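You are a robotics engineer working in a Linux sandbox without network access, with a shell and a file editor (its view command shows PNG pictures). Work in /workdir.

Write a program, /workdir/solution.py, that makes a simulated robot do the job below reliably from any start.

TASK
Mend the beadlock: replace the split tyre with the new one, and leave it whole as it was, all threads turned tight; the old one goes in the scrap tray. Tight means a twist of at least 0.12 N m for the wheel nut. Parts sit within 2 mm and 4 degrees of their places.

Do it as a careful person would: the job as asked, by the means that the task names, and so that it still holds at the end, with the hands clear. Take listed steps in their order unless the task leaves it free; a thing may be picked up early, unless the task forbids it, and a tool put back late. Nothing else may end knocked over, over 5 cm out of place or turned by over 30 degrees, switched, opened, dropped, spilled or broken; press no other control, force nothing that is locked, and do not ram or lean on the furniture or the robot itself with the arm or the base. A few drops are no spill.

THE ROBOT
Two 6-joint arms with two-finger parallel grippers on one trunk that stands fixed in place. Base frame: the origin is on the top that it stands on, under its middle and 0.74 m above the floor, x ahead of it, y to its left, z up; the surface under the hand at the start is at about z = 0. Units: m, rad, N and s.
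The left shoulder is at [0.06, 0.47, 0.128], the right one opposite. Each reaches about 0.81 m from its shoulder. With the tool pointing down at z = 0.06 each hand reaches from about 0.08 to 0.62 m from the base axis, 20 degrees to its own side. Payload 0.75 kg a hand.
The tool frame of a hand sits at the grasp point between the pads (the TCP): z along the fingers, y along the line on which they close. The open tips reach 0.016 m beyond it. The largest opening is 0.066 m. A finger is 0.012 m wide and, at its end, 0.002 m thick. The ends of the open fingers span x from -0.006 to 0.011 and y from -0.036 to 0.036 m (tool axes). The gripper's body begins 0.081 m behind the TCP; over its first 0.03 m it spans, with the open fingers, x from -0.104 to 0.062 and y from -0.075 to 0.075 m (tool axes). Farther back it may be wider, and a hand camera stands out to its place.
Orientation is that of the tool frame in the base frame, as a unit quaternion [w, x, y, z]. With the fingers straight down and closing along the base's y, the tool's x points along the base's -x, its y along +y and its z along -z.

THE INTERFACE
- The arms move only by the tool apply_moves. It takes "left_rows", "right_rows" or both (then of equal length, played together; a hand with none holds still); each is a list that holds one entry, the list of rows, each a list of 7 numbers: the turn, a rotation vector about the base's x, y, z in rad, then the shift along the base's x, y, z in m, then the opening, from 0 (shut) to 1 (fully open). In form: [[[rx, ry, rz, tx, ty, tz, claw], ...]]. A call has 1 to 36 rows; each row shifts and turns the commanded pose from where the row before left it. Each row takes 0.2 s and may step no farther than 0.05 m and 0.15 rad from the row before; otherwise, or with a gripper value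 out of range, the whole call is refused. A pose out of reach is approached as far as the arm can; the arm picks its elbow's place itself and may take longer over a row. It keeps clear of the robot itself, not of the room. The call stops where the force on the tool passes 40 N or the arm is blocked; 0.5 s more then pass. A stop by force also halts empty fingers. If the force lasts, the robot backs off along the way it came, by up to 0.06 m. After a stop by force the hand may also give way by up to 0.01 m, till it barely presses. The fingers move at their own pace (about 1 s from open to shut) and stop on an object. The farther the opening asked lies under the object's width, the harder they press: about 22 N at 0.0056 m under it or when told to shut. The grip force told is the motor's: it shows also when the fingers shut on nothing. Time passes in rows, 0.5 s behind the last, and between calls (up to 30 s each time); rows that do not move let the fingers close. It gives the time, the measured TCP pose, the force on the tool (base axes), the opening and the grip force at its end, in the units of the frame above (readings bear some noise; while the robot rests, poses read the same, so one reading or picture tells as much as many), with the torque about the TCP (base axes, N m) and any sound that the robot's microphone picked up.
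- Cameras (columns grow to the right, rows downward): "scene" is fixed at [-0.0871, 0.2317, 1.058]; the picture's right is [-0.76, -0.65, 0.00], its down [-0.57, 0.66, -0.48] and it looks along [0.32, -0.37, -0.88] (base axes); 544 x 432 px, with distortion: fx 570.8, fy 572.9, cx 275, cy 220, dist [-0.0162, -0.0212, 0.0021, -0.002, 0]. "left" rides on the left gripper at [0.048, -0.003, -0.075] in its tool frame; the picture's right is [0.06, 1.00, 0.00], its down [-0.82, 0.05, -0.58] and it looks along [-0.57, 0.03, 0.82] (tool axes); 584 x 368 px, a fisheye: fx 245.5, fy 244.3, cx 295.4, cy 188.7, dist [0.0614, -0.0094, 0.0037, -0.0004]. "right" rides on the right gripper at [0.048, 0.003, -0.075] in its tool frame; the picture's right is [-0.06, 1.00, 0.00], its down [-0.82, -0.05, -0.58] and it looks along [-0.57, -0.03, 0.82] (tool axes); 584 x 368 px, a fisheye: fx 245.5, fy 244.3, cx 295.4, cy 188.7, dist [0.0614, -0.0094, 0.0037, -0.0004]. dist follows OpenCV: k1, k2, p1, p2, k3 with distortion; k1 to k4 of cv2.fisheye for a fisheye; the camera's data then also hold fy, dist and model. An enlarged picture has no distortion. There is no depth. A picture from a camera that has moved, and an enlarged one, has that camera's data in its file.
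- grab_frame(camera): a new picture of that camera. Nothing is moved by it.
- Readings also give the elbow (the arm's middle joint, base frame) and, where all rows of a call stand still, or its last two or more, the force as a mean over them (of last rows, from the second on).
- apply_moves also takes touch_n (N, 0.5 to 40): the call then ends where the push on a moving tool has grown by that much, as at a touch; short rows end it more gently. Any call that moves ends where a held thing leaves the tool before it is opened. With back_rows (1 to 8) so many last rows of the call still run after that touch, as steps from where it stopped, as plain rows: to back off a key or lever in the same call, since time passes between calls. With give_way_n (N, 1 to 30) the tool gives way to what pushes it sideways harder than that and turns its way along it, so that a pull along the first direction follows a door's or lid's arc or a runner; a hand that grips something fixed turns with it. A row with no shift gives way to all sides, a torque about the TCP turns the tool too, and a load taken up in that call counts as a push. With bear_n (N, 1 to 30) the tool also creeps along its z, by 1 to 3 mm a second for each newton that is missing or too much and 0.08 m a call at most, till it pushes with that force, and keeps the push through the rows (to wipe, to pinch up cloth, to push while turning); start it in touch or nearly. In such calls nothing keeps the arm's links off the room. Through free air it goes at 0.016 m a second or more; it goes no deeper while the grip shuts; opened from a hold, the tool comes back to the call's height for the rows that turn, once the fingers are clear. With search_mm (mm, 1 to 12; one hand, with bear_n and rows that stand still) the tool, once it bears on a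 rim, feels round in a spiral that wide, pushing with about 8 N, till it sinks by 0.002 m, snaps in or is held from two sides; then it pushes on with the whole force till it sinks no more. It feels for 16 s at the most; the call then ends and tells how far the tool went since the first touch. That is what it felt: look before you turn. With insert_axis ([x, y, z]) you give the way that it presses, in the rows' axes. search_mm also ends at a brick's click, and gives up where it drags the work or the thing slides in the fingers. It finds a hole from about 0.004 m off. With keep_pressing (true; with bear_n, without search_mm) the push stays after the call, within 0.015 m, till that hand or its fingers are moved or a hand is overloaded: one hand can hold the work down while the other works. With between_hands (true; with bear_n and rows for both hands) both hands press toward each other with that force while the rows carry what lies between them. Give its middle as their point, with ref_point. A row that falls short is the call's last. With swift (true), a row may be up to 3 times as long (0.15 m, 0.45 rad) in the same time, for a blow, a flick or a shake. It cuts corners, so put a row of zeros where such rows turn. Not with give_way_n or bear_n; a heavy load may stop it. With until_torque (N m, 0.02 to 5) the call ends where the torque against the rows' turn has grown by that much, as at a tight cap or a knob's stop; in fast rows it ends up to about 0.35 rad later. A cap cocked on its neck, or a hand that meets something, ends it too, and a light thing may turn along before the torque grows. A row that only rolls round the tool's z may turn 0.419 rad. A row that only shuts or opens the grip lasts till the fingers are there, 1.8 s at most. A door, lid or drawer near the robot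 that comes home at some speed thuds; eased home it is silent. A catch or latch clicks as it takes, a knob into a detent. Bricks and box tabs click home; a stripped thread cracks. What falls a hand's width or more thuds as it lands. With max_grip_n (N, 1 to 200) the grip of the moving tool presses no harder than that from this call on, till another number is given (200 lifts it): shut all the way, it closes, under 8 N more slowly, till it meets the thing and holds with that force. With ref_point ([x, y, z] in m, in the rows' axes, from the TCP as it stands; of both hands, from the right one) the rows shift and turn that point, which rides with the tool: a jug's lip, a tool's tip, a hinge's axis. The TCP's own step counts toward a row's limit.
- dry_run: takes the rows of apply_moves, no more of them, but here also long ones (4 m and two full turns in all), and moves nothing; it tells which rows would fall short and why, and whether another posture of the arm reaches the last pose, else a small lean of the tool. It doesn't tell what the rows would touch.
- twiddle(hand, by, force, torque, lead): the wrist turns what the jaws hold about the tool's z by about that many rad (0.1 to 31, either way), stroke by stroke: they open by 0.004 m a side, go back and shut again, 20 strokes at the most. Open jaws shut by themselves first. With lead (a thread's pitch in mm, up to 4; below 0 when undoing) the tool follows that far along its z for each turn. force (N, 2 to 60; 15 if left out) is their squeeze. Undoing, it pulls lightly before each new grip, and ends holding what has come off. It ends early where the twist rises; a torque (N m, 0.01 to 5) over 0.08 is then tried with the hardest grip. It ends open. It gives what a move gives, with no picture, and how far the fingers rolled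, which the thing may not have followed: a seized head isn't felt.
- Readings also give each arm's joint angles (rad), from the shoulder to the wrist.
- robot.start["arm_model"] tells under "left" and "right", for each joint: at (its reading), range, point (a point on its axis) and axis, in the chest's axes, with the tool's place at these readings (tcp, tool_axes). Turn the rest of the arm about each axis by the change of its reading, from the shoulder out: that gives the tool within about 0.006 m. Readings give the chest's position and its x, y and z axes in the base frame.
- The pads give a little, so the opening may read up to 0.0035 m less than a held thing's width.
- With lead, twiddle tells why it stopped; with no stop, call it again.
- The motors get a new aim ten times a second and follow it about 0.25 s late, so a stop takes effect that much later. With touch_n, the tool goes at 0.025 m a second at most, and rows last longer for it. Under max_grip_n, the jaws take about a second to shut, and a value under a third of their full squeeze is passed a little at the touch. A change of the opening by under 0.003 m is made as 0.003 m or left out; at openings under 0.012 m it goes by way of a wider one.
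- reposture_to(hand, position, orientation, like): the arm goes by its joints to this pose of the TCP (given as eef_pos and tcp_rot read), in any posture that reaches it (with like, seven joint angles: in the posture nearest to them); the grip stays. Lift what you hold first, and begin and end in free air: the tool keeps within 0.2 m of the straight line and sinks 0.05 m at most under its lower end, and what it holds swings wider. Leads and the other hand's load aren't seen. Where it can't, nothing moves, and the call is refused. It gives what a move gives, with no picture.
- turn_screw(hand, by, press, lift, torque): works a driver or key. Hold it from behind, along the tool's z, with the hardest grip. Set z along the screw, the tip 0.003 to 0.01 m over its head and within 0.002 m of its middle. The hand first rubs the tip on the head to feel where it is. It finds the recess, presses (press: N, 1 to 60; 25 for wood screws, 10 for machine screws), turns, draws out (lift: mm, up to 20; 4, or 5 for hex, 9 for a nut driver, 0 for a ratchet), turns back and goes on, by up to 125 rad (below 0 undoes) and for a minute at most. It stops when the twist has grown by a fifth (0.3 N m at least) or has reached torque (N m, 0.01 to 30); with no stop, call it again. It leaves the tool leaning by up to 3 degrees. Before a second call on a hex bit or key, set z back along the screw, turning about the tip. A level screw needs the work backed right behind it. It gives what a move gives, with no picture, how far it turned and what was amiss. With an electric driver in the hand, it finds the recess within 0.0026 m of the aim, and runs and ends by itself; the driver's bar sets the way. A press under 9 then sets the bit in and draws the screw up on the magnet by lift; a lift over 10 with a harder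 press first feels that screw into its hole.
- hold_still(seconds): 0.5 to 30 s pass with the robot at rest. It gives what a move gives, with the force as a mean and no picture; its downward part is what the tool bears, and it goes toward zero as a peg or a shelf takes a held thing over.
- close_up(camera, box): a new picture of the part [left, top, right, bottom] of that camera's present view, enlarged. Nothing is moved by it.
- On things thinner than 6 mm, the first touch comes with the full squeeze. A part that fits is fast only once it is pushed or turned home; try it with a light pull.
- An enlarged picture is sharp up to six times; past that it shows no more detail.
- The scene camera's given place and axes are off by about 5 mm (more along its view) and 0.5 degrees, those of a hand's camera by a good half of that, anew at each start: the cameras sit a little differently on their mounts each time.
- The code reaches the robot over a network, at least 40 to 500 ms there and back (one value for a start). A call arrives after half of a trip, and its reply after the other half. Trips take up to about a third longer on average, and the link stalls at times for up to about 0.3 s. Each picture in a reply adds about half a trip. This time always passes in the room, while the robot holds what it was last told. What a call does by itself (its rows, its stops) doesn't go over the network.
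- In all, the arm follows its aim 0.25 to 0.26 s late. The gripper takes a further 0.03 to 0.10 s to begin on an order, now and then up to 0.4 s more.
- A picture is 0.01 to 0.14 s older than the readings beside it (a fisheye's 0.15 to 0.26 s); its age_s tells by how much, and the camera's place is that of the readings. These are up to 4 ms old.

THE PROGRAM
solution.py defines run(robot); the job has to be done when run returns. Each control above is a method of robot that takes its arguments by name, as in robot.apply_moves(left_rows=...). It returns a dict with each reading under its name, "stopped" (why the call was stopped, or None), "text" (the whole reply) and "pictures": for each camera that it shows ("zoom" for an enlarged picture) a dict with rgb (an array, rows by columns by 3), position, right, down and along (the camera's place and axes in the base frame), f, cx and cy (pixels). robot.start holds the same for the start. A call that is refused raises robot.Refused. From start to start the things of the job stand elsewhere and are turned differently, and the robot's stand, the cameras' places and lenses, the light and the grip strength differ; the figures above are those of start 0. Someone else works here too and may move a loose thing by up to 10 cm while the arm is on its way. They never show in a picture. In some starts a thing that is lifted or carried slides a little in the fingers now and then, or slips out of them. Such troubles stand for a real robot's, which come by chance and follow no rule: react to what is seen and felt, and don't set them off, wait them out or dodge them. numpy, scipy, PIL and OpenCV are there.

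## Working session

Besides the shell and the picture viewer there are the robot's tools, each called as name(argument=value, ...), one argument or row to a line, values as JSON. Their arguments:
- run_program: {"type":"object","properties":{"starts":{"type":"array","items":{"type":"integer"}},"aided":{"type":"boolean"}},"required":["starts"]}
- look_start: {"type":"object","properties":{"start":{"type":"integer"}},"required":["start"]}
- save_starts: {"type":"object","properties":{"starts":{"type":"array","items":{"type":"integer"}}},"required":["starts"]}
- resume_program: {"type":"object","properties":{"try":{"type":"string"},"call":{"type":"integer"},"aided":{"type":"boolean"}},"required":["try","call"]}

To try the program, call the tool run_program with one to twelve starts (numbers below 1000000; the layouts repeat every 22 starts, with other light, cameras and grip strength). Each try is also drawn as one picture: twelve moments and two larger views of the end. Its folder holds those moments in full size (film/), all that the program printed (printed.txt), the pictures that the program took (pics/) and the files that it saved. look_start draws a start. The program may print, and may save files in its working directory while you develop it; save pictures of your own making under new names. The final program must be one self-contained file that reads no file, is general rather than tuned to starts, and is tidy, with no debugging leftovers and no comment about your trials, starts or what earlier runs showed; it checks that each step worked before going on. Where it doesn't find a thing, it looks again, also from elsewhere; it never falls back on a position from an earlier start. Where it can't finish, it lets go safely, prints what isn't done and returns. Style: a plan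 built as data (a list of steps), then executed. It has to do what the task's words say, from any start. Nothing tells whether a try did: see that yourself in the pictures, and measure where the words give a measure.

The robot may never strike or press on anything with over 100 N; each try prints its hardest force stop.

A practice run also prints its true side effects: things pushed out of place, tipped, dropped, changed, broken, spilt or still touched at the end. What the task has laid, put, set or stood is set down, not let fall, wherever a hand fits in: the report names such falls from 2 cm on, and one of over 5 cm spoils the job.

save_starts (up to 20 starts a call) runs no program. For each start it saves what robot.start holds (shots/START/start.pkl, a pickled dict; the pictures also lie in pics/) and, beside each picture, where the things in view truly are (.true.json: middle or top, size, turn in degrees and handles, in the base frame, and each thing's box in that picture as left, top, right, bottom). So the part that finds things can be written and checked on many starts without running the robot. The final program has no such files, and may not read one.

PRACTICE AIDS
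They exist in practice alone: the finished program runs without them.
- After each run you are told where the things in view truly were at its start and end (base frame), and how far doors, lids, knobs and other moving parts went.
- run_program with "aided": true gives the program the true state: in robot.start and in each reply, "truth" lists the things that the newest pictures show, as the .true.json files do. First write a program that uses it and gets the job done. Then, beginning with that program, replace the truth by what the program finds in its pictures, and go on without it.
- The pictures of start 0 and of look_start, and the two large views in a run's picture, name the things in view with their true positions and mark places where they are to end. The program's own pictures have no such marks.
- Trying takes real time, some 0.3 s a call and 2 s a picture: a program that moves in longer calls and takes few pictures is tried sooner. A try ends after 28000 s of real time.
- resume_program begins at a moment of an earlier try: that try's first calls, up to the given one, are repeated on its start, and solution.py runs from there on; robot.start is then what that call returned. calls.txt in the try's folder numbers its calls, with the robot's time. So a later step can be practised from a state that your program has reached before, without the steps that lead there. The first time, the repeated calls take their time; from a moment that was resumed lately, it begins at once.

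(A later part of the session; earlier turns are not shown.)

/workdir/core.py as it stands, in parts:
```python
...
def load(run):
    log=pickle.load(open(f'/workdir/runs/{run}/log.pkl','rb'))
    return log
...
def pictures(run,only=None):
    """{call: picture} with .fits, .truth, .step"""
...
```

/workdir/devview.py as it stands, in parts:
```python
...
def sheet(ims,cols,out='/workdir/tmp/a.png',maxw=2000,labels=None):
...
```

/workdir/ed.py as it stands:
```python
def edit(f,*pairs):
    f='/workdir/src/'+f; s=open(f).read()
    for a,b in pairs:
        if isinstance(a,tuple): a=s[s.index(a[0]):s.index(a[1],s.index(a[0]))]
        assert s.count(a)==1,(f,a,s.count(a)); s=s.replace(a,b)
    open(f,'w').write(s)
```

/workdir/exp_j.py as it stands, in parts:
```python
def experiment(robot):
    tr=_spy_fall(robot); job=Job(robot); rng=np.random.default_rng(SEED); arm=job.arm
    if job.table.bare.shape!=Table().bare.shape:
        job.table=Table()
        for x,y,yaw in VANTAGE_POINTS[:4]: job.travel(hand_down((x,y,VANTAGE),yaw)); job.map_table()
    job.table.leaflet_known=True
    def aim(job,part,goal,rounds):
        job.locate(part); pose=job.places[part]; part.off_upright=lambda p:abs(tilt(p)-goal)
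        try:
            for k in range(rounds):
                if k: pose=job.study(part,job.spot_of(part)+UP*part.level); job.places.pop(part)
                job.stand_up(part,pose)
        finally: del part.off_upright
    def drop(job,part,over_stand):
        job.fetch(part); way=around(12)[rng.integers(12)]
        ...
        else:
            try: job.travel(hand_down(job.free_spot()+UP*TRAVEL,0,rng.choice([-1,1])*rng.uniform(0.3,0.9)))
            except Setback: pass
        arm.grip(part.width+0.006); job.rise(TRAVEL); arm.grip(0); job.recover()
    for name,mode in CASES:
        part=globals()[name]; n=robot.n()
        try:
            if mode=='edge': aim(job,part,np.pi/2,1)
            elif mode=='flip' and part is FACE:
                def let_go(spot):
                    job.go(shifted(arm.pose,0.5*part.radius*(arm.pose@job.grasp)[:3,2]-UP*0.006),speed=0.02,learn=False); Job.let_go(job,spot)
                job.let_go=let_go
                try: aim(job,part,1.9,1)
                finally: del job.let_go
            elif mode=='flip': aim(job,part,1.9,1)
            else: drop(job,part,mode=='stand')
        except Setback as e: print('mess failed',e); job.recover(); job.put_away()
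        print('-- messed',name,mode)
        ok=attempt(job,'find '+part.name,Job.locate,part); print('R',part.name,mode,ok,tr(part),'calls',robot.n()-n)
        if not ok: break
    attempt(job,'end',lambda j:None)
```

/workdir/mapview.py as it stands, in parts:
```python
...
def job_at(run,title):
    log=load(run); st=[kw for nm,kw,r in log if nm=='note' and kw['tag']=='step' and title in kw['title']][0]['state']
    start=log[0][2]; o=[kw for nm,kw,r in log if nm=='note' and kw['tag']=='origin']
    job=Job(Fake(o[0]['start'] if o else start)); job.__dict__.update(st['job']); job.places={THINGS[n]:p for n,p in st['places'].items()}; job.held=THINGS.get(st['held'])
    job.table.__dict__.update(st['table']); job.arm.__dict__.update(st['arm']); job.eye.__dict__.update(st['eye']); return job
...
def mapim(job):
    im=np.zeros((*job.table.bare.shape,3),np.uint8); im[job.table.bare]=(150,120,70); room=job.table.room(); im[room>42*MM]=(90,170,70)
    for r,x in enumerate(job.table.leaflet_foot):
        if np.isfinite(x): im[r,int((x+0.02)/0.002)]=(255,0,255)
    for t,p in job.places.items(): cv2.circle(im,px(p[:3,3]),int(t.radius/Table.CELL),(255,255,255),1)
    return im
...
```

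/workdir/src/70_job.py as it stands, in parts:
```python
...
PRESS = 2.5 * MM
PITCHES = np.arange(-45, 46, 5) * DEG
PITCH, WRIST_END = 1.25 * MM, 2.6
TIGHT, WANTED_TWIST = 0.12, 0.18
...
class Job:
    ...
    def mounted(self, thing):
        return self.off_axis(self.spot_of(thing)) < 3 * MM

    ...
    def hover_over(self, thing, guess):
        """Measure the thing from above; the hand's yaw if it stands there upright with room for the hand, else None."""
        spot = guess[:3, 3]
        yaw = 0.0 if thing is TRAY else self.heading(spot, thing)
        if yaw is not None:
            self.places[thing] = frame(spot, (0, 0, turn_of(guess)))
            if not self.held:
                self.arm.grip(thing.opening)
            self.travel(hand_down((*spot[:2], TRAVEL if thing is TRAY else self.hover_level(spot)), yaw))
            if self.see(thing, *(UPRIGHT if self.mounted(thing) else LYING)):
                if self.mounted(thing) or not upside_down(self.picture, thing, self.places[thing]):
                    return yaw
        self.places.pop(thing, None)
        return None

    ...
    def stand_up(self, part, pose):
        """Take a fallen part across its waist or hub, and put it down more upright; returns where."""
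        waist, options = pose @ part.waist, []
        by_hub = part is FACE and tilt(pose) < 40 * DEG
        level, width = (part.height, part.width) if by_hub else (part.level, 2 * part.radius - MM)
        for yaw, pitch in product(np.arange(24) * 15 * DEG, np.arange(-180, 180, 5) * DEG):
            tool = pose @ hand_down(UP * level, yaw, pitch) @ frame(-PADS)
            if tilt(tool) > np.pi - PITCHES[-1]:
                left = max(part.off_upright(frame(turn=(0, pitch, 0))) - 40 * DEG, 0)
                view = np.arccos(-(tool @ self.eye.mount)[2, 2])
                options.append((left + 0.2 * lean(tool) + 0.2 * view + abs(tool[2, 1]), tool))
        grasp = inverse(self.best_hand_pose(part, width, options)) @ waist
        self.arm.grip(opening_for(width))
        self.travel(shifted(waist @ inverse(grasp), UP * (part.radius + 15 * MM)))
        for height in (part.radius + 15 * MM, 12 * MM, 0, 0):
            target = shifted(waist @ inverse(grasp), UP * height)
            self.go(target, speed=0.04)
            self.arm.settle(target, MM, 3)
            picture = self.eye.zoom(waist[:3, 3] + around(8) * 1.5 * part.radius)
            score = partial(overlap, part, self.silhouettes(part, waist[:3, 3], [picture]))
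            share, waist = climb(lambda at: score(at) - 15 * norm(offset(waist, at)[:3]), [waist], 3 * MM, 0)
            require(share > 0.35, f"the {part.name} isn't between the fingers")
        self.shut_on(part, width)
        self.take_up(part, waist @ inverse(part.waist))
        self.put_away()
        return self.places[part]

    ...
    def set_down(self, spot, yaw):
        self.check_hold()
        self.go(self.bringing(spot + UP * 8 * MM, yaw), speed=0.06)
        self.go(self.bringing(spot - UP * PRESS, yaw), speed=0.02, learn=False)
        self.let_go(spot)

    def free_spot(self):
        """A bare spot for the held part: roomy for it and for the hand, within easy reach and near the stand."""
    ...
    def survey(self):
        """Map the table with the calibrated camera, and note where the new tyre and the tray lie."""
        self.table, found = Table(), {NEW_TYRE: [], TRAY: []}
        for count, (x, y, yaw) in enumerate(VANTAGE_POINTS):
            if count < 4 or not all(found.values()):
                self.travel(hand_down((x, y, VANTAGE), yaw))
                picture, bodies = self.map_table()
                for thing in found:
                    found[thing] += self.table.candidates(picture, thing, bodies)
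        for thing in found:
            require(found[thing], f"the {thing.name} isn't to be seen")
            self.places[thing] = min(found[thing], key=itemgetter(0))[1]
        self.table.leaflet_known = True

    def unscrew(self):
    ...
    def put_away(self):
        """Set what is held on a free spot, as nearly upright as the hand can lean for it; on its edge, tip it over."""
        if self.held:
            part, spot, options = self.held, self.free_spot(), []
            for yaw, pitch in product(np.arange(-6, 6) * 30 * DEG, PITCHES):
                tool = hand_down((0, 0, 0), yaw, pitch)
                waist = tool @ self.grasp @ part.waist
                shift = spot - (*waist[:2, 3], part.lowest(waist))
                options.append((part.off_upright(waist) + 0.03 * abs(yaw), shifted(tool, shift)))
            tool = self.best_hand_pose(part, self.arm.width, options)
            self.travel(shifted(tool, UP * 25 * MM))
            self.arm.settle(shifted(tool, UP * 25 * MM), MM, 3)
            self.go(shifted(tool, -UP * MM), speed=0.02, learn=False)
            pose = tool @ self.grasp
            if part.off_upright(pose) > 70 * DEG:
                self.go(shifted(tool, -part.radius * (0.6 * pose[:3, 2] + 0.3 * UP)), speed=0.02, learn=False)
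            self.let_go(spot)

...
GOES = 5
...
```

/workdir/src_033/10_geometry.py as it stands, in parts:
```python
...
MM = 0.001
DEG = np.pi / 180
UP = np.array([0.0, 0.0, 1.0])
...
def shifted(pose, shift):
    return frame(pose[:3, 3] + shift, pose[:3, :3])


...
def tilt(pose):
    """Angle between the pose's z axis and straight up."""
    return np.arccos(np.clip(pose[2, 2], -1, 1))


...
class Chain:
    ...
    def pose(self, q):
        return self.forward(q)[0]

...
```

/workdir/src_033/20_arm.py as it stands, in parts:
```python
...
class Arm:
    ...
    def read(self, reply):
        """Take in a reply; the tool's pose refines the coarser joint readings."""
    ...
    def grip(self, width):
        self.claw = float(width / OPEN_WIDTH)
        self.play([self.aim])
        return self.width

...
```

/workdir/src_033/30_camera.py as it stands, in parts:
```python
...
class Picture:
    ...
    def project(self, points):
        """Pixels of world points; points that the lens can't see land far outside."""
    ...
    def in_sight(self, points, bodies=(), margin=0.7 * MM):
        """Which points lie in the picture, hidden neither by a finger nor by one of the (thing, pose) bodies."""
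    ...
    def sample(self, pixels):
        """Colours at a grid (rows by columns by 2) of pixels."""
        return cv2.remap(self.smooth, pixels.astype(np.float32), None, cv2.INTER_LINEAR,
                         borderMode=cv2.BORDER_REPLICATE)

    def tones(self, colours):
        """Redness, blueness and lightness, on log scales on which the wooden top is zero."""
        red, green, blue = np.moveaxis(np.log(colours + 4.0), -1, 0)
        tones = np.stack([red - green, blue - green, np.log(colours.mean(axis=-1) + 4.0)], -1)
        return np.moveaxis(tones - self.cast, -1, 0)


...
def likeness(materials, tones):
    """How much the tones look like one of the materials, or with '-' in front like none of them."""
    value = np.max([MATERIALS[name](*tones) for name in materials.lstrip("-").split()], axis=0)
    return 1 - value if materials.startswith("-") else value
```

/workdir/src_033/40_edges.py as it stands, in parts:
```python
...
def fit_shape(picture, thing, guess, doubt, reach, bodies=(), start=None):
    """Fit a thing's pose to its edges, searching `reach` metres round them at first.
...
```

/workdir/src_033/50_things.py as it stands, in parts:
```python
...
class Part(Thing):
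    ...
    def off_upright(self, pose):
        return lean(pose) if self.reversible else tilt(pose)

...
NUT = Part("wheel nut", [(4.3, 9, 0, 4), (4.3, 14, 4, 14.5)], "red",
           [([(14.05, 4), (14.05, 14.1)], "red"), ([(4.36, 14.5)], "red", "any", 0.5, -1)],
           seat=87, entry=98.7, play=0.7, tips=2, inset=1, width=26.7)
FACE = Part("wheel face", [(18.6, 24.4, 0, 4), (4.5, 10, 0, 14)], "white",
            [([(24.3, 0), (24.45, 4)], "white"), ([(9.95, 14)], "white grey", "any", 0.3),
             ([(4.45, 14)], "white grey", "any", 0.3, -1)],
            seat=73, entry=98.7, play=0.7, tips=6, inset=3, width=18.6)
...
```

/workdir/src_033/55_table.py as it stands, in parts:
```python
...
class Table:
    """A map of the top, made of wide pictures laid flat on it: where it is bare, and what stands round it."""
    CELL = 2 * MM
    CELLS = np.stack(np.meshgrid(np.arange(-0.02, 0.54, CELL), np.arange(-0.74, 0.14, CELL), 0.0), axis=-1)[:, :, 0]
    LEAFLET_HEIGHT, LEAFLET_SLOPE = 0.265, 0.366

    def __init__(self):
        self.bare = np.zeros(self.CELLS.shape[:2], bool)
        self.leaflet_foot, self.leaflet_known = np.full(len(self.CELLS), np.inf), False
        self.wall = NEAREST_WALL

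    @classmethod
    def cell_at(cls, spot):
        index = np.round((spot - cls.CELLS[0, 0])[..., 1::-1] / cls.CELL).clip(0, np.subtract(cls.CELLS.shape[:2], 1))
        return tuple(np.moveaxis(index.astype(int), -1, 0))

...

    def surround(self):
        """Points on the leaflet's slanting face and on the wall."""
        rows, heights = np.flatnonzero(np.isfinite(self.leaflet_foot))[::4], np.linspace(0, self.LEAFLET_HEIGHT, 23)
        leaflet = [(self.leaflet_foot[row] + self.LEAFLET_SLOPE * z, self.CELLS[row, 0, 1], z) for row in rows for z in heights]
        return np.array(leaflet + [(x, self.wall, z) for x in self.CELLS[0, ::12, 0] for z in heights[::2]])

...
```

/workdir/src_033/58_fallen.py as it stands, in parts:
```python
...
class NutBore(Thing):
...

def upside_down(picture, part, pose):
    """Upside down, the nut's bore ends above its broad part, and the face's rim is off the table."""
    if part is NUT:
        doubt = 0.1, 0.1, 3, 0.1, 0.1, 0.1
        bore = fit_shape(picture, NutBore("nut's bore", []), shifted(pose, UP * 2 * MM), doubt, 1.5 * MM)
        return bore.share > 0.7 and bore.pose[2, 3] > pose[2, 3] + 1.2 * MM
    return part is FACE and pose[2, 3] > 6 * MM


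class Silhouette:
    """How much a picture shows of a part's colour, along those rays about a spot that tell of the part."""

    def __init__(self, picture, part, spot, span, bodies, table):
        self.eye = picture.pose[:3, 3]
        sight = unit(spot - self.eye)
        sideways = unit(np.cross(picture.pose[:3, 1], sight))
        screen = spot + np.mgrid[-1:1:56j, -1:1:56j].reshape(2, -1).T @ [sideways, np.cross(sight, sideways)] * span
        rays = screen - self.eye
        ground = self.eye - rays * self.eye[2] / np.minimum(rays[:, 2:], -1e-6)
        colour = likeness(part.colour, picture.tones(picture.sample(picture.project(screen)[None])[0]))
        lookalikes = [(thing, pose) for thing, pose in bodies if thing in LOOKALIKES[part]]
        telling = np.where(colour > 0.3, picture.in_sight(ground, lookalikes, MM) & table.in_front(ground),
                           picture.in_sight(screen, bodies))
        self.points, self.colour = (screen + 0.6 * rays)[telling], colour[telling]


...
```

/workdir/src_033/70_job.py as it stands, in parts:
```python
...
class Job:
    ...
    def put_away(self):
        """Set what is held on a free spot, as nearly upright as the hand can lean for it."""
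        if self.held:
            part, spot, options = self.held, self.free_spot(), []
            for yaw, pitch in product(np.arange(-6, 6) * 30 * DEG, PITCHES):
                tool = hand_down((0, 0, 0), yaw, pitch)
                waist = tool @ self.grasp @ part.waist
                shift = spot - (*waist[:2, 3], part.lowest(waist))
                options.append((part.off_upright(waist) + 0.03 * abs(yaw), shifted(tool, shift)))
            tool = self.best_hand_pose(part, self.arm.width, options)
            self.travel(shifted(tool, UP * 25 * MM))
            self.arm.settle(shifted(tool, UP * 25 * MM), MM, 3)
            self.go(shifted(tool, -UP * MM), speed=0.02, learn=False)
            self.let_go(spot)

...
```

```bash
cd /workdir; grep -A22 "messed NEW_TYRE" runs/036_start21/out.txt | cut -c1-200; cat show.py | head -30
```

```text
-- messed NEW_TYRE stand
== find new tyre call 308 t 728
  312 new tyre n 0 0.00 at [253.4 -251. 37.9] d[-0.3 0. -1.1] tilt 0.0 hand [-0.7 0.4 107.2] w65.5 | fix 0.86 rel [-0.3 0. 37.9] | true [239. -250. 60.] y101.0 t31
   climb 331 0.79 [-0.7  0.1  1.7]
 S 331 study new tyre at [ 254. -251.   52.] -> [ 246. -251.   72.] t32 low 46.0 true [ 239. -250.   73.] t31
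  335 new tyre n140 1.00 at [241.6 -250.6 59.9] d[-4.5 0.6 0.8] tilt 2.8 hand [6. -2.2 83.6] w65.5 | fix 0.90 rel [-12.1 0.5 59.9] | true [239. -250. 60.] y101.0 t31
R new tyre stand True true [ 239. -250.   73.] t31 calls 49
  339 wheel face n131 0.98 at [280.9 -20.9 -0.] d[-0. -0.2 -0.2] tilt 0.1 hand [2. 1.3 78.] w36.5 | true [274. -20. 0.] y-161.0 t0
  341 wheel face n105 0.92 at [281.1 -20.9 0.2] d[0.2 0.1 0.2] tilt 0.1 hand [2.9 0.9 21.5] w36.5 | true [274. -20. 0.] y-161.0 t0
  344 wheel face n 87 0.97 at [279.4 -24.8 43.1] d[-0.3 0.2 0.1] tilt 1.3 hand [3.4 0.2 21.3] w18.7 | true [272. -24. 43.] y-167.0 t1
-- messed FACE drop
== find wheel face call 349 t 810
  353 wheel face n 0 0.00 at [257.3 -41. 0.] d[0. 0. 0.] tilt 0.0 hand [-1.1 0.3 72.1] w36.0 | true [289. -39. 0.] y-7.0 t180
   climb 373 0.74 [-0.1  0.   2.3]
 S 373 study wheel face at [257. -41.   2.] -> [297. -40.   8.] t178 low 0.3 true [289. -39.   7.] t180
  377 wheel face n 76 0.81 at [296.6 -39.9 9.9] d[-0.6 -0.2 -0.7] tilt 0.2 hand [0.7 -2.4 61.5] w36.0 | true [289. -39. 0.] y-7.0 t180
   climb 397 0.73 [-0.1  0.   1.9]
 S 397 study wheel face at [297. -40.  13.] -> [297. -40.   7.] t180 low 0.3 true [289. -39.   7.] t180
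 S 398 hand [292. -34.  17.] yaw 133 lean 40 camera up q [ 1.31  0.88  1.05 -0.56  1.65 -0.95] low 3.2 room 15.8 
   climb 404 0.72 [ 0.3 -0.3  0.6]
   climb 409 0.70 [0.  0.1 0. ]
   climb 414 0.67 [ 0.  -0.1  0. ]
   climb 418 0.68 [0.  0.3 0. ]
# python3 show.py RUN cols call call ...   (a-b for ranges; prefix 'r' for raw)
from devview import *
import sys
want=[]; raw='raw' in sys.argv
for a in sys.argv[3:]:
    if a=='raw': continue
    lo,_,hi=a.partition('-'); want+=range(int(lo),int(hi or lo)+1)
ps=pictures(sys.argv[1],lambda n,s:n in want); ims=[]
for n,p in ps.items():
    im=np.ascontiguousarray(p.rgb.copy())
    if not raw:
        for f in p.fits: p.pose,p.tool=f['pose'],f['tool']; im=draw(p,f['thing'],f['fit'],f['bodies'],im)
    ims.append(im)
sheet(ims,int(sys.argv[2]),labels=list(ps))
```

```bash
cd /workdir; python3 - <<'E'
from ed import edit
edit('58_fallen.py',
(("def upside_down(","class Silhouette"),'''def rests_upright(picture, thing, pose):
    """Whether a thing's outline is down on the table; that of the nut's bore ends above it if the nut is upside down."""
    if thing is NUT:
        doubt = 0.1, 0.1, 3, 0.1, 0.1, 0.1
        bore = fit_shape(picture, NutBore("nut's bore", []), shifted(pose, UP * 2 * MM), doubt, 1.5 * MM)
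        if bore.share > 0.7 and bore.pose[2, 3] > pose[2, 3] + 1.2 * MM:
            return False
    return pose[2, 3] < 7 * MM


'''))
edit('70_job.py',
("if self.mounted(thing) or not upside_down(self.picture, thing, self.places[thing]):","if self.mounted(thing) or rests_upright(self.picture, thing, self.places[thing]):"),
("""            if part.off_upright(pose) > 70 * DEG:
""","""            if part.off_upright(pose) > 70 * DEG:
                self.arm.grip(self.arm.width)
"""))
E
grep -h "scrap tray n\|split tyre n" runs/03[13]*/out.txt | grep -v fix | awk '{print $2,$3,$4,$5,$6,$7,$8,$9,$10}' | grep -oE "(scrap tray|split tyre).* at \[[^]]*\]" | awk '{print $1, $NF}' | sort | tr '\n' ' '; cat > tmp/seed.py <<'E'
SEED=5; GOES=1
CASES=[('FACE','drop'),('FACE','flip')]
E
sed -i 's/job.go(shifted(arm.pose,0.5\*part.radius/arm.grip(arm.width); job.go(shifted(arm.pose,0.5*part.radius/' exp_j.py; cat > tmp/seed.py <<'E'
SEED=5; GOES=1
CASES=[('FACE','flip'),('FACE','flip'),('NEW_TYRE','stand')]
E
./build.sh tmp/saved.py tmp/seed.py dev_fall.py exp_j.py
```

```text
scrap -0.2] scrap -0.3] scrap -0.3] scrap -0.5] scrap -0.8] scrap 0.2] scrap 0.3] scrap 0.5] scrap 0.6] scrap 0.6] scrap 0.6] scrap 1.6] split 1.9] split 2.2] split 2.7] split 2.9] split 3.2] split 3.3] split 3.5] split 3.5] split 3.5] split 3.] split 3.] split 4.2] split 73.8] split 75.8] split 76.3] split 76.4] split 76.6] split 76.7] split 76.9] split 76.] split 77.9] split 77.] split 78.] split 79.3] built
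```

resume_program(
  try="027_start21",
  call=188,
  aided=true,
)

```text
start 21: the program ran to its end; ended at 3367 s after 1255 calls; force stops 1, the hardest at 40 N; side effects: none; picture: runs/037_start21/film.png
truly, at the start (base frame, m): new tyre middle [0.248, -0.364, 0.013], turned 105.0 degrees; bead ring middle [0.247, -0.25, 0.069], turned -90.0 degrees; spoked wheel face middle [0.247, -0.25, 0.08], turned -90.0 degrees; wheel nut middle [0.247, -0.25, 0.094], turned -90.0 degrees; split tyre middle [0.247, -0.25, 0.052], turned -90.0 degrees; scrap tray top [0.133, -0.101, 0.004], turned -72.0 degrees; wiring chart middle [0.506, 0.38, 0.133], turned -90.0 degrees; wheel leaflet middle [0.495, -0.307, 0.133], turned -88.0 degrees; white plug middle [0.239, 0.329, 0.005], turned -90.0 degrees; blue plug middle [0.239, 0.271, 0.006], turned -90.0 degrees; blue plug middle [0.239, 0.219, 0.006], turned -90.0 degrees; scrap tray middle [0.133, -0.101, 0.015], turned -72.0 degrees; blue lead middle [0.142, 0.245, 0.003]; red plug middle [0.239, 0.161, 0.006], turned -90.0 degrees
truly, at the end (base frame, m): new tyre middle [0.248, -0.364, 0.013], turned 105.0 degrees; bead ring middle [0.043, -0.208, 0.004], turned -90.0 degrees; spoked wheel face middle [0.343, -0.527, 0.007], turned 160.0 degrees; wheel nut middle [0.284, -0.118, 0.008], turned -79.0 degrees; split tyre middle [0.134, -0.1, 0.017], turned -105.0 degrees; scrap tray top [0.133, -0.101, 0.004], turned -72.0 degrees; wheel leaflet middle [0.525, -0.292, 0.133], turned -82.0 degrees; wiring chart middle [0.506, 0.38, 0.133], turned -90.0 degrees; white plug middle [0.239, 0.329, 0.005], turned -90.0 degrees; blue plug middle [0.239, 0.271, 0.006], turned -90.0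 degrees; blue plug middle [0.239, 0.219, 0.006], turned -90.0 degrees; blue lead middle [0.142, 0.245, 0.003]; red plug middle [0.239, 0.161, 0.006], turned -90.0 degrees
38 study wheel face at [280. -12.  12.] -> [281. -13.   7.] t177 low -0.0 true [272. -11.   7.] t180
 S 1139 hand [282. -20.  18.] yaw -76 lean 37 camera up q [0.93 0.46 1.82 0.93 0.64 1.53] low 3.7 room 14.6
 S shut 47.5 of 47.8
 S 1164 hand [ 328. -506.   32.] yaw -60 lean 45 camera down q [ 0.41 -0.01  2.6  -1.15  0.89  2.36] low 14.6 room 23.0 left 95
 S 1197 study wheel face at [ 330. -510.    2.] -> [ 335. -532.    7.] t179 low -0.2 true [ 330. -530.    7.] t180
 S 1218 study wheel face at [ 335. -532.   12.] -> [ 335. -532.    7.] t179 low -0.4 true [ 330. -530.    7.] t180
 S 1219 hand [ 343. -534.   17.] yaw -13 lean 39 camera up q [-0.22  0.47  1.81  0.02  1.56 -0.02] low 3.3 room 27.5
 S shut 47.8 of 47.8
 S 1237 hand [ 328. -507.   33.] yaw -60 lean 45 camera down q [ 0.41 -0.01  2.6  -1.14  0.89  2.36] low 15.6 room 23.8 left 95
 S 1268 study wheel face at [ 330. -510.    2.] -> [ 345. -533.    7.] t178 low -0.5 true [ 340. -531.    7.] t180
 S 1286 study wheel face at [ 345. -532.   12.] -> [ 345. -532.    7.] t178 low -0.4 true [ 340. -531.    7.] t180
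 S 1287 hand [ 352. -534.   17.] yaw -15 lean 38 camera up q [-0.23  0.47  1.79  0.03  1.55  0.  ] low 3.4 room 25.3
 S shut 47.5 of 47.8
 S 1302 hand [ 329. -508.   32.] yaw -60 lean 45 camera down q [ 0.4  -0.01  2.6  -1.15  0.89  2.36] low 14.7 room 23.8 left 95
 S 1334 study wheel face at [ 330. -510.    2.] -> [ 351. -535.    7.] t179 low -0.3 true [ 347. -533.    7.] t180
 S 1352 study wheel face at [ 351. -535.   12.] -> [ 351. -534.    7.] t179 low -0.4 true [ 347. -533.    7.] t180
 S 1353 hand [ 359. -535.   17.] yaw -8 lean 39 camera up q [-0.19  0.51  1.74 -0.02  1.59 -0.07] low 3.5 room 37.4
 S shut 47.7 of 47.8
 S 1368 hand [ 328. -507.   33.] yaw -60 lean 45 camera down q [ 0.41 -0.01  2.6  -1.14  0.89  2.36] low 15.1 room 23.6 left 95
 S 1398 study wheel face at [ 250. -205.    2.] -> None true [ 343. -527.    7.] t180
 S 1418 study wheel face at [ 230. -234.    2.] -> None true [ 343. -527.    7.] t180
 S 1438 study wheel face at [ 221. -281.    2.] -> None true [ 343. -527.    7.] t180
   !! call 1441 stopped: stopped in row 24 (right hand): the force on the tool passed its limit at 40 N (the readings are from after the stop); the commanded po
find wheel face: stopped in row 24 (right hand): the force on the tool passed its limit at 40 N (the readings are from after the stop); the commanded pose is no
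R wheel face flip False true [ 343. -527.    7.] t180 calls 1255
cpu 263 s
```

```bash
cd /workdir; cat mapview.py; tail -12 runs/037_start21/out.txt | cut -c1-200; python3 - <<'E'
import pickle,numpy as np
np.set_printoptions(precision=3,suppress=True,linewidth=200)
log=pickle.load(open('runs/037_start21/log.pkl','rb'))
L=[(name,kw,r) for name,kw,r in log if name not in('note','start')]
for i,(name,kw,r) in enumerate(L[-9:]):
    print(name,r.get('right_eef_pos'),r.get('right_joint angles'),r.get('stopped'))
    if name=='apply_moves': a=np.array(kw['right_rows'][0]); print('   rows',len(a),'sum',a[:,:6].sum(0), 'first24',a[:24,:6].sum(0))
st=[kw for name,kw,r in log if name=='note' and kw['tag']=='step'][-1]['state']
lf=st['table']['leaflet_foot']; ys=np.arange(-0.74,0.14,0.002)
print([(round(y,3),round(x,3)) for y,x in zip(ys[::8],lf[::8]) if np.isfinite(x)])
E
```

```text
# python3 mapview.py "step" RUN...
from devview import *
import sys
def job_at(run,title):
    log=load(run); st=[kw for nm,kw,r in log if nm=='note' and kw['tag']=='step' and title in kw['title']][0]['state']
    start=log[0][2]; o=[kw for nm,kw,r in log if nm=='note' and kw['tag']=='origin']
    job=Job(Fake(o[0]['start'] if o else start)); job.__dict__.update(st['job']); job.places={THINGS[n]:p for n,p in st['places'].items()}; job.held=THINGS.get(st['held'])
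    job.table.__dict__.update(st['table']); job.arm.__dict__.update(st['arm']); job.eye.__dict__.update(st['eye']); return job
def px(p): return tuple(((np.array(p[:2])-Table.CELLS[0,0,:2])/Table.CELL).round().astype(int).tolist())
def mapim(job):
    im=np.zeros((*job.table.bare.shape,3),np.uint8); im[job.table.bare]=(150,120,70); room=job.table.room(); im[room>42*MM]=(90,170,70)
    for r,x in enumerate(job.table.leaflet_foot):
        if np.isfinite(x): im[r,int((x+0.02)/0.002)]=(255,0,255)
    for t,p in job.places.items(): cv2.circle(im,px(p[:3,3]),int(t.radius/Table.CELL),(255,255,255),1)
    return im
if __name__=='__main__':
    sheet([cv2.resize(mapim(job_at(r,sys.argv[1]))[::-1],None,fx=1.2,fy=1.2) for r in sys.argv[2:]],6,labels=[r.split('start')[1] for r in sys.argv[2:]])
 S 1368 hand [ 328. -507.   33.] yaw -60 lean 45 camera down q [ 0.41 -0.01  2.6  -1.14  0.89  2.36] low 15.1 room 23.6 left 95
   climb 1398 0.20 [  3.4 -18.6  -4.6]
 S 1398 study wheel face at [ 250. -205.    2.] -> None true [ 343. -527.    7.] t180
   climb 1418 0.22 [ 5.5 -8.8 -0.8]
 S 1418 study wheel face at [ 230. -234.    2.] -> None true [ 343. -527.    7.] t180
   climb 1438 0.22 [ 4.6  0.7 -0.4]
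 S 1438 study wheel face at [ 221. -281.    2.] -> None true [ 343. -527.    7.] t180
   !! call 1441 stopped: stopped in row 24 (right hand): the force on the tool passed its limit at 40 N (the readings are from after the stop); the commanded pose is now the measured one
find wheel face: stopped in row 24 (right hand): the force on the tool passed its limit at 40 N (the readings are from after the stop); the commanded pose is now the measured one
R wheel face flip False true [ 343. -527.    7.] t180 calls 1255
== end call 1443 t 3367
cpu 263 s
close_up None None None
dry_run None None None
apply_moves [0.2303, -0.2103, 0.1455] [0.986, -0.101, 0.0, 1.967, 0.007, 1.302, 2.695] None
   rows 17 sum [-0.004  0.007 -1.041  0.066  0.027  0.003] first24 [-0.004  0.007 -1.041  0.066  0.027  0.003]
close_up None None None
dry_run None None None
apply_moves [0.2298, -0.2113, 0.145] [0.983, -0.103, 0.0, 1.97, 0.01, 1.302, 2.691] None
   rows 1 sum [0. 0. 0. 0. 0. 0.] first24 [0. 0. 0. 0. 0. 0.]
apply_moves [0.4711, -0.4865, 0.0913] [-0.051, 0.248, 0.0, 1.71, 0.024, 1.173, 1.237] stopped in row 24 (right hand): the force on the tool passed its limit at 40 N (the readings are from after the stop); the commanded pose is now the measured one
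   rows 25 sum [ 0.022 -0.036  0.421  0.24  -0.275 -0.066] first24 [ 0.026 -0.036  0.417  0.241 -0.276 -0.07 ]
apply_moves [0.4687, -0.4867, 0.0917] [-0.052, 0.248, 0.0, 1.709, 0.026, 1.187, 1.236] None
   rows 1 sum [0. 0. 0. 0. 0. 0.] first24 [0. 0. 0. 0. 0. 0.]
apply_moves [0.467, -0.4872, 0.1409] [-0.052, 0.202, 0.0, 1.6, 0.023, 1.356, 1.239] None
   rows 10 sum [ 0.003  0.012  0.003 -0.005  0.     0.054] first24 [ 0.003  0.012  0.003 -0.005  0.     0.054]
[(np.float64(-0.404), np.float64(0.41)), (np.float64(-0.388), np.float64(0.408)), (np.float64(-0.372), np.float64(0.408)), (np.float64(-0.356), np.float64(0.408)), (np.float64(-0.34), np.float64(0.408)), (np.float64(-0.324), np.float64(0.406)), (np.float64(-0.308), np.float64(0.406)), (np.float64(-0.292), np.float64(0.406)), (np.float64(-0.276), np.float64(0.406)), (np.float64(-0.26), np.float64(0.406)), (np.float64(-0.244), np.float64(0.406)), (np.float64(-0.228), np.float64(0.404)), (np.float64(-0.212), np.float64(0.404)), (np.float64(-0.196), np.float64(0.404)), (np.float64(-0.18), np.float64(0.404)), (np.float64(-0.164), np.float64(0.404)), (np.float64(-0.148), np.float64(0.404)), (np.float64(-0.132), np.float64(0.404)), (np.float64(-0.116), np.float64(0.404)), (np.float64(-0.1), np.float64(0.404)), (np.float64(-0.084), np.float64(0.414)), (np.float64(-0.068), np.float64(0.428)), (np.float64(-0.052), np.float64(0.44)), (np.float64(-0.036), np.float64(0.454)), (np.float64(-0.02), np.float64(0.466)), (np.float64(-0.004), np.float64(0.48)), (np.float64(0.012), np.float64(0.492)), (np.float64(0.028), np.float64(0.506))]
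```

```bash
cd /workdir; cat devview.py core.py | head -70; cat > q.py <<'E'
from mapview import *
import glob,os
runs=sorted(os.path.basename(r) for r in glob.glob('runs/027*')+glob.glob('runs/031*')+glob.glob('runs/033*'))
for r in runs:
    job=job_at(r,'unscrew'); log=load(r)
    t=[t for nm,kw,x in log for t in (x.get('truth') or []) if t['name']=='wheel leaflet']
    if not t: print(r,'no truth'); continue
    t=t[0]; c=np.array(t['centre'][:2]); a=np.radians(t['yaw']); u=np.array([np.cos(a),np.sin(a)]); n=np.array([u[1],-u[0]])
    e=[c+n*0.0965+u*s*0.21 for s in (1,-1)]
    lf=job.table.leaflet_foot; ys=Table.CELLS[:,0,1]; k=np.isfinite(lf)
    inside=(ys>e[0][1])&(ys<e[1][1]); err=lf[inside]-np.interp(ys[inside],[e[0][1],e[1][1]],[e[0][0],e[1][0]])
    print(r,'true',np.round(e,3).tolist(),'traced',ys[k].min().round(3),ys[k].max().round(3),'share within 15mm %.2f'%np.mean(err<0.015),'median err %.3f'%np.median(err),'wall %.3f'%job.table.wall)
E
python3 q.py
```

```text
from core import *
from PIL import Image
def draw(pic,thing,pose,bodies=(),im=None,scale=1):
    if im is None:
        im=np.ascontiguousarray(pic.rgb.copy())
        if scale!=1: im=cv2.resize(im,None,fx=scale,fy=scale,interpolation=cv2.INTER_CUBIC)
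    eye=apply(inverse(pose),pic.pose[:3,3])
    for e in thing.edges(eye):
        P=apply(pose,e.points); keep=pic.in_sight(P,bodies)&~thing.hides(pose,P,pic.pose[:3,3],-0.5*MM)
        if not keep.any(): continue
        pts,px,n=find_edges(pic,e,keep,pose,3)
        for p,q in zip(e.points[keep],pic.project(P[keep])):
            ok=len(pts) and np.abs(pts-p).sum(1).min()<1e-9
            cv2.circle(im,tuple(np.round((q+0.5)*scale-0.5).astype(int).tolist()),2,(0,255,0) if ok else (255,0,255),-1)
    return im
def sheet(ims,cols,out='/workdir/tmp/a.png',maxw=2000,labels=None):
    w=max(i.shape[1] for i in ims); h=max(i.shape[0] for i in ims); rows=(len(ims)+cols-1)//cols
    W=np.zeros((h*rows,w*cols,3),np.uint8)
    for k,i in enumerate(ims):
        i=np.ascontiguousarray(i.copy())
        if labels: cv2.putText(i,str(labels[k]),(4,24),cv2.FONT_HERSHEY_SIMPLEX,0.8,(0,255,255),2)
        W[(k//cols)*h:(k//cols)*h+i.shape[0],(k%cols)*w:(k%cols)*w+i.shape[1]]=i
    if W.shape[1]>maxw: W=cv2.resize(W,(maxw,int(W.shape[0]*maxw/W.shape[1])),interpolation=cv2.INTER_AREA)
    Image.fromarray(W).save(out)
import glob, pickle
for _f in sorted(glob.glob('/workdir/src/[0-8]*.py')): exec(compile(open(_f).read(),_f,'exec'))
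np.set_printoptions(precision=4, suppress=True, linewidth=220)
def load(run):
    log=pickle.load(open(f'/workdir/runs/{run}/log.pkl','rb'))
    return log
def unpack(p):
    return p if p['rgb'].ndim==3 else dict(p,rgb=cv2.imdecode(p['rgb'],1))
THINGS={t.name:t for t in (NUT,FACE,RING,NEW_TYRE,OLD_TYRE,STAND,TRAY,POST,ARM_FOOT)}; THINGS['whole']=WHOLE_WHEEL
def pictures(run,only=None):
    """{call: picture} with .fits, .truth, .step"""
    out={}; last=None; step=''
    for name,kw,r in load(run):
        if name in('close_up','grab_frame'): last=(name,list(r['pictures'].values())[0],r.get('truth'))
        if name!='note': continue
        if kw['tag']=='step': step=kw['title']
        if kw['tag']=='pic' and (only is None or only(kw['n'],step)):
            p=Picture(unpack(last[1])); p.kind=last[0]; p.truth=last[2]; p.fits=[]; p.step=step; p.n=kw['n']; out[kw['n']]=p
            for k in ('pose','tool','width','cast','joints'): setattr(p,k,kw[k])
        if kw['tag']=='fit' and kw['n'] in out:
            out[kw['n']].fits.append(dict(kw,thing=THINGS.get(kw['thing']) or Fingers(out[kw['n']].width),bodies=[(THINGS[n],q) for n,q in kw['bodies']]))
    return out
class Fake:
    def __init__(s,start): s.start=start
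027_start0 true [[0.498, -0.319], [0.513, 0.101]] traced -0.332 0.098 share within 15mm 0.99 median err 0.008 wall -0.590
027_start13 true [[0.525, -0.388], [0.438, 0.022]] traced -0.4 0.082 share within 15mm 1.00 median err 0.007 wall -0.640
027_start2 true [[0.455, -0.392], [0.535, 0.021]] traced -0.416 0.026 share within 15mm 1.00 median err -0.004 wall -0.578
027_start21 true [[0.406, -0.52], [0.391, -0.1]] traced -0.414 0.034 share within 15mm 0.72 median err 0.010 wall -0.684
027_start3 true [[0.488, -0.38], [0.481, 0.04]] traced -0.404 0.056 share within 15mm 1.00 median err 0.002 wall -0.586
027_start5 true [[0.424, -0.462], [0.409, -0.042]] traced -0.418 0.068 share within 15mm 0.90 median err 0.001 wall -0.636
031_start22 true [[0.498, -0.319], [0.513, 0.101]] traced -0.334 0.096 share within 15mm 0.97 median err 0.009 wall -0.588
031_start24 true [[0.455, -0.392], [0.535, 0.021]] traced -0.416 0.026 share within 15mm 1.00 median err -0.002 wall -0.578
031_start25 true [[0.488, -0.381], [0.481, 0.039]] traced -0.406 0.066 share within 15mm 1.00 median err 0.003 wall -0.588
031_start31 true [[0.375, -0.509], [0.368, -0.089]] traced -0.584 0.072 share within 15mm 1.00 median err 0.002 wall -0.640
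031_start37 true [[0.518, -0.304], [0.533, 0.116]] traced -0.3 0.11 share within 15mm 0.98 median err 0.001 wall -0.626
031_start39 true [[0.505, -0.373], [0.527, 0.047]] traced -0.372 0.056 share within 15mm 0.99 median err 0.001 wall -0.726
031_start40 true [[0.279, -0.498], [0.366, -0.088]] traced -0.668 0.09 share within 15mm 1.00 median err 0.001 wall -0.680
031_start42 true [[0.307, -0.442], [0.387, -0.029]] traced -0.578 0.106 share within 15mm 1.00 median err 0.005 wall -0.682
033_start36 true [[0.341, -0.381], [0.29, 0.036]] traced -0.436 0.138 share within 15mm 1.00 median err 0.006 wall -0.732
033_start42 true [[0.307, -0.442], [0.387, -0.029]] traced -0.57 0.11 share within 15mm 1.00 median err 0.005 wall -0.682
033_start50 true [[0.391, -0.578], [0.332, -0.162]] traced -0.608 0.104 share within 15mm 1.00 median err 0.002 wall -0.678
033_start62 true [[0.279, -0.498], [0.366, -0.088]] traced -0.664 0.1 share within 15mm 1.00 median err 0.001 wall -0.676
```

```bash
cd /workdir; cat > q.py <<'E'
from mapview import *
ims=[]
for r in ('027_start21','027_start5'):
    ps=pictures(r,lambda n,s:'tray' in s and 'find' in s)
    job=job_at(r,'unscrew')
    for n,p in list(ps.items())[:4]:
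        cells=Table.CELLS; rgb=p.sample(p.project(cells)).astype(np.uint8); seen=p.in_sight(cells.reshape(-1,3)).reshape(cells.shape[:2]); rgb[~seen]//=4
        t=p.tones(p.sample(p.project(cells))); w=(likeness('white',t)>0.5)&seen
        cs=cv2.findContours(w.astype(np.uint8),cv2.RETR_LIST,cv2.CHAIN_APPROX_NONE)[0]; cv2.drawContours(rgb,cs,-1,(255,0,255),1)
        ims.append(rgb[::-1])
    ims.append(mapim(job)[::-1])
sheet(ims,5)
E
python3 q.py
```

```text
(no output)
```

View /workdir/tmp/a.png

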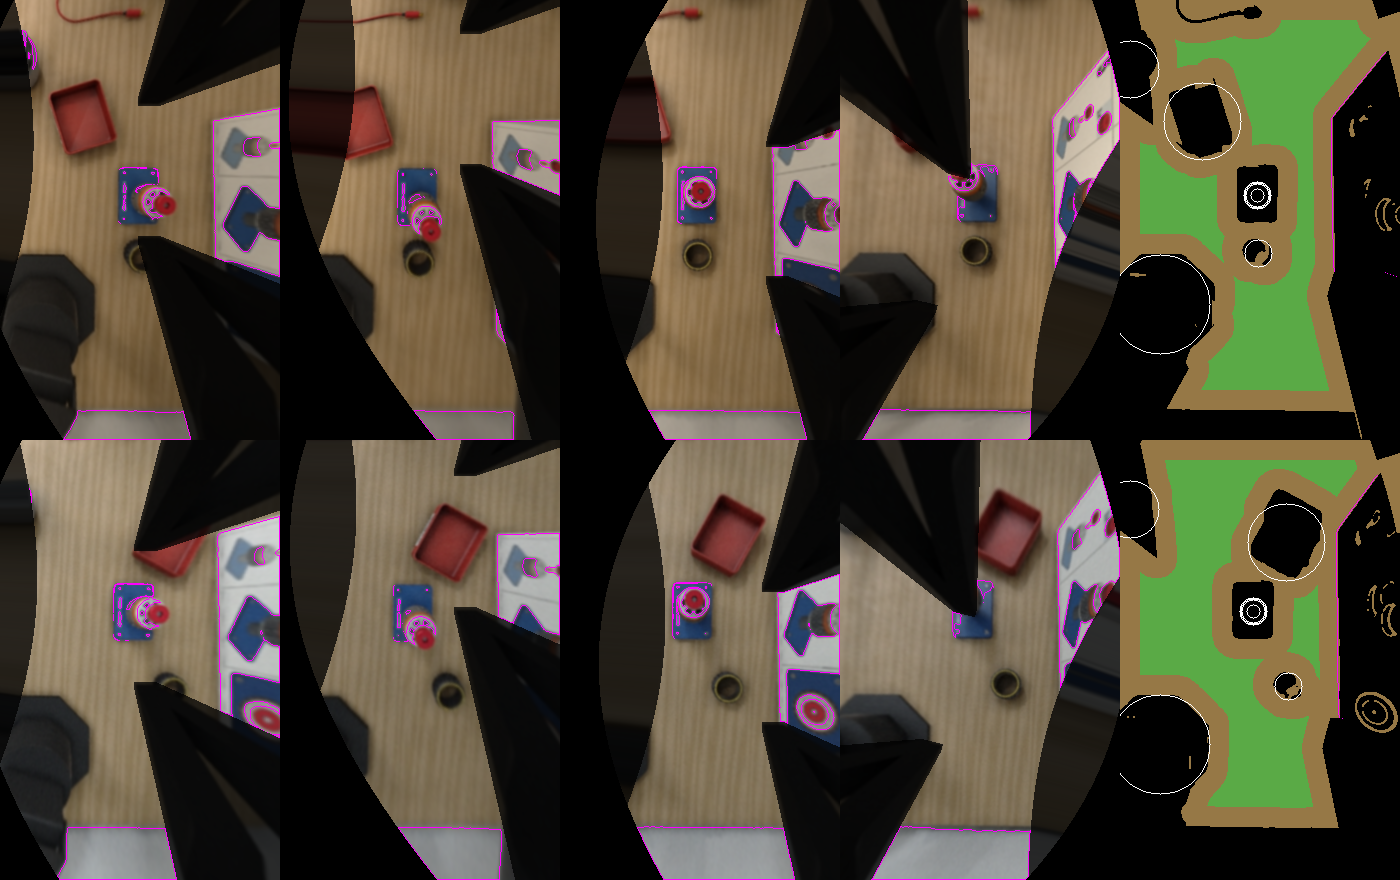

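```bash
cd /workdir; python3 - <<'E'
from ed import edit
edit('55_table.py',
("LEAFLET_HEIGHT, LEAFLET_SLOPE = 0.265, 0.366","LEAFLET_WIDTH, LEAFLET_HEIGHT, LEAFLET_SLOPE = 0.43, 0.265, 0.366"),
("""    def surround(self):
""",'''    def complete_leaflet(self):
        """Straighten the traced foot, and draw it out as far as the leaflet may reach unseen."""
        foot, ys, self.leaflet_known = self.leaflet_foot, self.CELLS[:, 0, 1], True
        if np.isfinite(foot).any():
            lines = [slope * ys + np.min(foot - slope * ys) for slope in np.arange(-0.4, 0.4, 0.005)]
            line = max(lines, key=lambda line: np.sum(foot < line + 6 * MM))
            first, last = ys[foot < line + 6 * MM][[0, -1]]
            hidden = ~self.bare[self.cell_at(np.c_[line + 14 * MM, ys, 0 * ys])]
            possible = hidden & (ys > last - self.LEAFLET_WIDTH) & (ys < first + self.LEAFLET_WIDTH)
            self.leaflet_foot = np.where(possible | ((ys >= first) & (ys <= last)), line, np.inf)

    def surround(self):
'''))
edit('70_job.py',("        self.table.leaflet_known = True\n","        self.table.complete_leaflet()\n"))
E
cat > q.py <<'E'
from mapview import *
import glob,os
runs=sorted(os.path.basename(r) for r in glob.glob('runs/02[237]*')+glob.glob('runs/031*')+glob.glob('runs/033*'))
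for r in runs:
    try: job=job_at(r,'unscrew')
    except Exception as e: continue
    if job.table.bare.shape!=Table.CELLS.shape[:2] or 'leaflet_foot' not in [kw for nm,kw,x in load(r) if nm=='note' and kw['tag']=='step'][-1]['state']['table']: continue
    log=load(r); job.table.complete_leaflet()
    t=[t for nm,kw,x in log for t in (x.get('truth') or []) if t['name']=='wheel leaflet']
    t=t[0]; c=np.array(t['centre'][:2]); a=np.radians(t['yaw']); u=np.array([np.cos(a),np.sin(a)]); n=np.array([u[1],-u[0]])
    e=[c+n*0.0965+u*s*0.21 for s in (1,-1)]
    lf=job.table.leaflet_foot; ys=Table.CELLS[:,0,1]; k=np.isfinite(lf)
    inside=(ys>e[0][1])&(ys<e[1][1]); err=lf[inside]-np.interp(ys[inside],[e[0][1],e[1][1]],[e[0][0],e[1][0]])
    print(r,'ends off %.3f %.3f'%(ys[k].min()-e[0][1],ys[k].max()-e[1][1]),'share %.2f'%np.mean(err<0.015),'err %.3f..%.3f'%(err.min(),err[np.isfinite(err)].max()))
E
python3 q.py
```

```text
027_start0 ends off -0.007 -0.003 share 1.00 err 0.003..0.010
027_start13 ends off -0.012 0.006 share 1.00 err 0.002..0.009
027_start2 ends off -0.000 0.005 share 1.00 err -0.009..-0.001
027_start21 ends off 0.000 0.016 share 1.00 err 0.001..0.011
027_start3 ends off -0.008 0.006 share 1.00 err -0.001..0.004
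027_start5 ends off -0.004 0.014 share 1.00 err -0.007..0.003
031_start22 ends off -0.009 -0.005 share 0.99 err 0.003..0.012
031_start24 ends off 0.002 0.005 share 1.00 err -0.009..0.003
031_start25 ends off -0.009 0.005 share 1.00 err -0.001..0.004
031_start31 ends off -0.015 -0.001 share 1.00 err -0.005..0.007
031_start37 ends off 0.008 0.016 share 0.99 err -0.002..0.000
031_start39 ends off 0.007 0.009 share 0.99 err -0.004..0.004
031_start40 ends off 0.002 0.020 share 1.00 err -0.004..0.003
031_start42 ends off -0.008 0.011 share 1.00 err 0.003..0.004
033_start36 ends off -0.003 0.014 share 1.00 err 0.003..0.006
033_start42 ends off -0.006 0.011 share 1.00 err 0.003..0.004
033_start50 ends off -0.006 0.010 share 1.00 err -0.006..0.006
033_start62 ends off 0.002 0.024 share 1.00 err -0.004..0.003
```

```bash
cd /workdir; python3 - <<'E'
from ed import edit
edit('70_job.py',
('''as nearly upright as the hand can lean for it; on its edge, tip it over."""''','''as nearly upright as the hand can lean for it."""'''),
(("            pose = tool @ self.grasp\n","            self.let_go(spot)\n\n    def withdraw"),""),
("PITCHES = np.arange(-45, 46, 5) * DEG\n",""),
("if tilt(tool) > np.pi - PITCHES[-1]:","if tilt(tool) > 135 * DEG:"),
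("product(np.arange(-6, 6) * 30 * DEG, PITCHES)","product(np.arange(-6, 6) * 30 * DEG, np.arange(-60, 61, 3) * DEG)"),
("for yaw, pitch in product(np.arange(24) * 15 * DEG, np.arange(-180, 180, 5) * DEG):","for yaw, pitch in product(np.arange(24) * 15 * DEG, np.arange(-180, 180, 3) * DEG):"),
)
s=open('exp_j.py').read()
a=s.index("            elif mode=='flip' and part is FACE:"); b=s.index("            elif mode=='flip': aim")
s=s[:a]+"""            elif mode=='flip' and part is FACE: aim(job,part,1.75,1)
"""+s[b:]
s=s.replace("    job.table.leaflet_known=True\n","""    job.table.complete_leaflet(); n0=robot.n(); go0=job.go
    def go(*a,**k):
        if robot.n()-n0>LIMIT: raise SystemError('limit')
        go0(*a,**k)
    job.go=go
""")
open('exp_j.py','w').write(s)
E
cat > tmp/seed.py <<'E'
SEED=5; GOES=1; LIMIT=550
CASES=[('FACE','flip'),('FACE','flip'),('NEW_TYRE','stand')]
E
./build.sh tmp/saved.py tmp/seed.py dev_fall.py exp_j.py; sed -n '/def put_away/,/def withdraw/p' src/70_job.py
```

```text
built
    def put_away(self):
        """Set what is held on a free spot, as nearly upright as the hand can lean for it."""
        if self.held:
            part, spot, options = self.held, self.free_spot(), []
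            for yaw, pitch in product(np.arange(-6, 6) * 30 * DEG, np.arange(-60, 61, 3) * DEG):
                tool = hand_down((0, 0, 0), yaw, pitch)
                waist = tool @ self.grasp @ part.waist
                shift = spot - (*waist[:2, 3], part.lowest(waist))
                options.append((part.off_upright(waist) + 0.03 * abs(yaw), shifted(tool, shift)))
            tool = self.best_hand_pose(part, self.arm.width, options)
            self.travel(shifted(tool, UP * 25 * MM))
            self.arm.settle(shifted(tool, UP * 25 * MM), MM, 3)
            self.go(shifted(tool, -UP * MM), speed=0.02, learn=False)
            self.let_go(spot)

    def withdraw(self):
```

resume_program(
  try="027_start21",
  call=188,
  aided=true,
)

```text
start 21: the program crashed; ended at 806 s after 136 calls; force stops 0; side effects: none; picture: runs/038_start21/film.png
truly, at the start (base frame, m): new tyre middle [0.248, -0.364, 0.013], turned 105.0 degrees; bead ring middle [0.247, -0.25, 0.069], turned -90.0 degrees; spoked wheel face middle [0.247, -0.25, 0.08], turned -90.0 degrees; wheel nut middle [0.247, -0.25, 0.094], turned -90.0 degrees; split tyre middle [0.247, -0.25, 0.052], turned -90.0 degrees; scrap tray top [0.133, -0.101, 0.004], turned -72.0 degrees; wiring chart middle [0.506, 0.38, 0.133], turned -90.0 degrees; wheel leaflet middle [0.495, -0.307, 0.133], turned -88.0 degrees; white plug middle [0.239, 0.329, 0.005], turned -90.0 degrees; blue plug middle [0.239, 0.271, 0.006], turned -90.0 degrees; blue plug middle [0.239, 0.219, 0.006], turned -90.0 degrees; scrap tray middle [0.133, -0.101, 0.015], turned -72.0 degrees; blue lead middle [0.142, 0.245, 0.003]; red plug middle [0.239, 0.161, 0.006], turned -90.0 degrees
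truly, at the end (base frame, m): new tyre middle [0.248, -0.364, 0.013], turned 105.0 degrees; bead ring middle [0.043, -0.208, 0.004], turned -90.0 degrees; spoked wheel face middle [0.261, -0.011, 0.007], turned 104.0 degrees; wheel nut middle [0.284, -0.118, 0.008], turned -79.0 degrees; split tyre middle [0.134, -0.1, 0.017], turned -105.0 degrees; scrap tray top [0.133, -0.101, 0.004], turned -72.0 degrees; red plug middle [0.239, 0.109, 0.006], turned -90.0 degrees; red plug middle [0.239, 0.161, 0.006], turned -90.0 degrees; wiring chart middle [0.506, 0.38, 0.133], turned -90.0 degrees; red lead middle [0.142, 0.135, 0.003]; blue plug middle [0.239, 0.219, 0.006], turned -90.0 degrees; scrap tray middle [0.133, -0.101, 0.015], turned -72.0 degrees; blue plug middle [0.239, 0.271, 0.006], turned -90.0 degrees; blue lead middle [0.142, 0.245, 0.003]; white plug middle [0.239, 0.329, 0.005], turned -90.0 degrees; wheel leaflet middle [0.495, -0.307, 0.133], turned -88.0 degrees
Traceback (most recent call last):
  File "solution.py", line 1684, in run
    print('cpu %.0f s' % (_time.process_time() - t0)); _sys.stdout = out; f.close(); rec.save()
                                                                                     ~~~~~~~~^^
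  File "solution.py", line 1637, in save
    def save(s): _pickle.dump(s.log, open('log.pkl', 'wb'))
                 ~~~~~~~~~~~~^^^^^^^^^^^^^^^^^^^^^^^^^^^^^^
AttributeError: Can't get local object 'experiment.<locals>.go'
```

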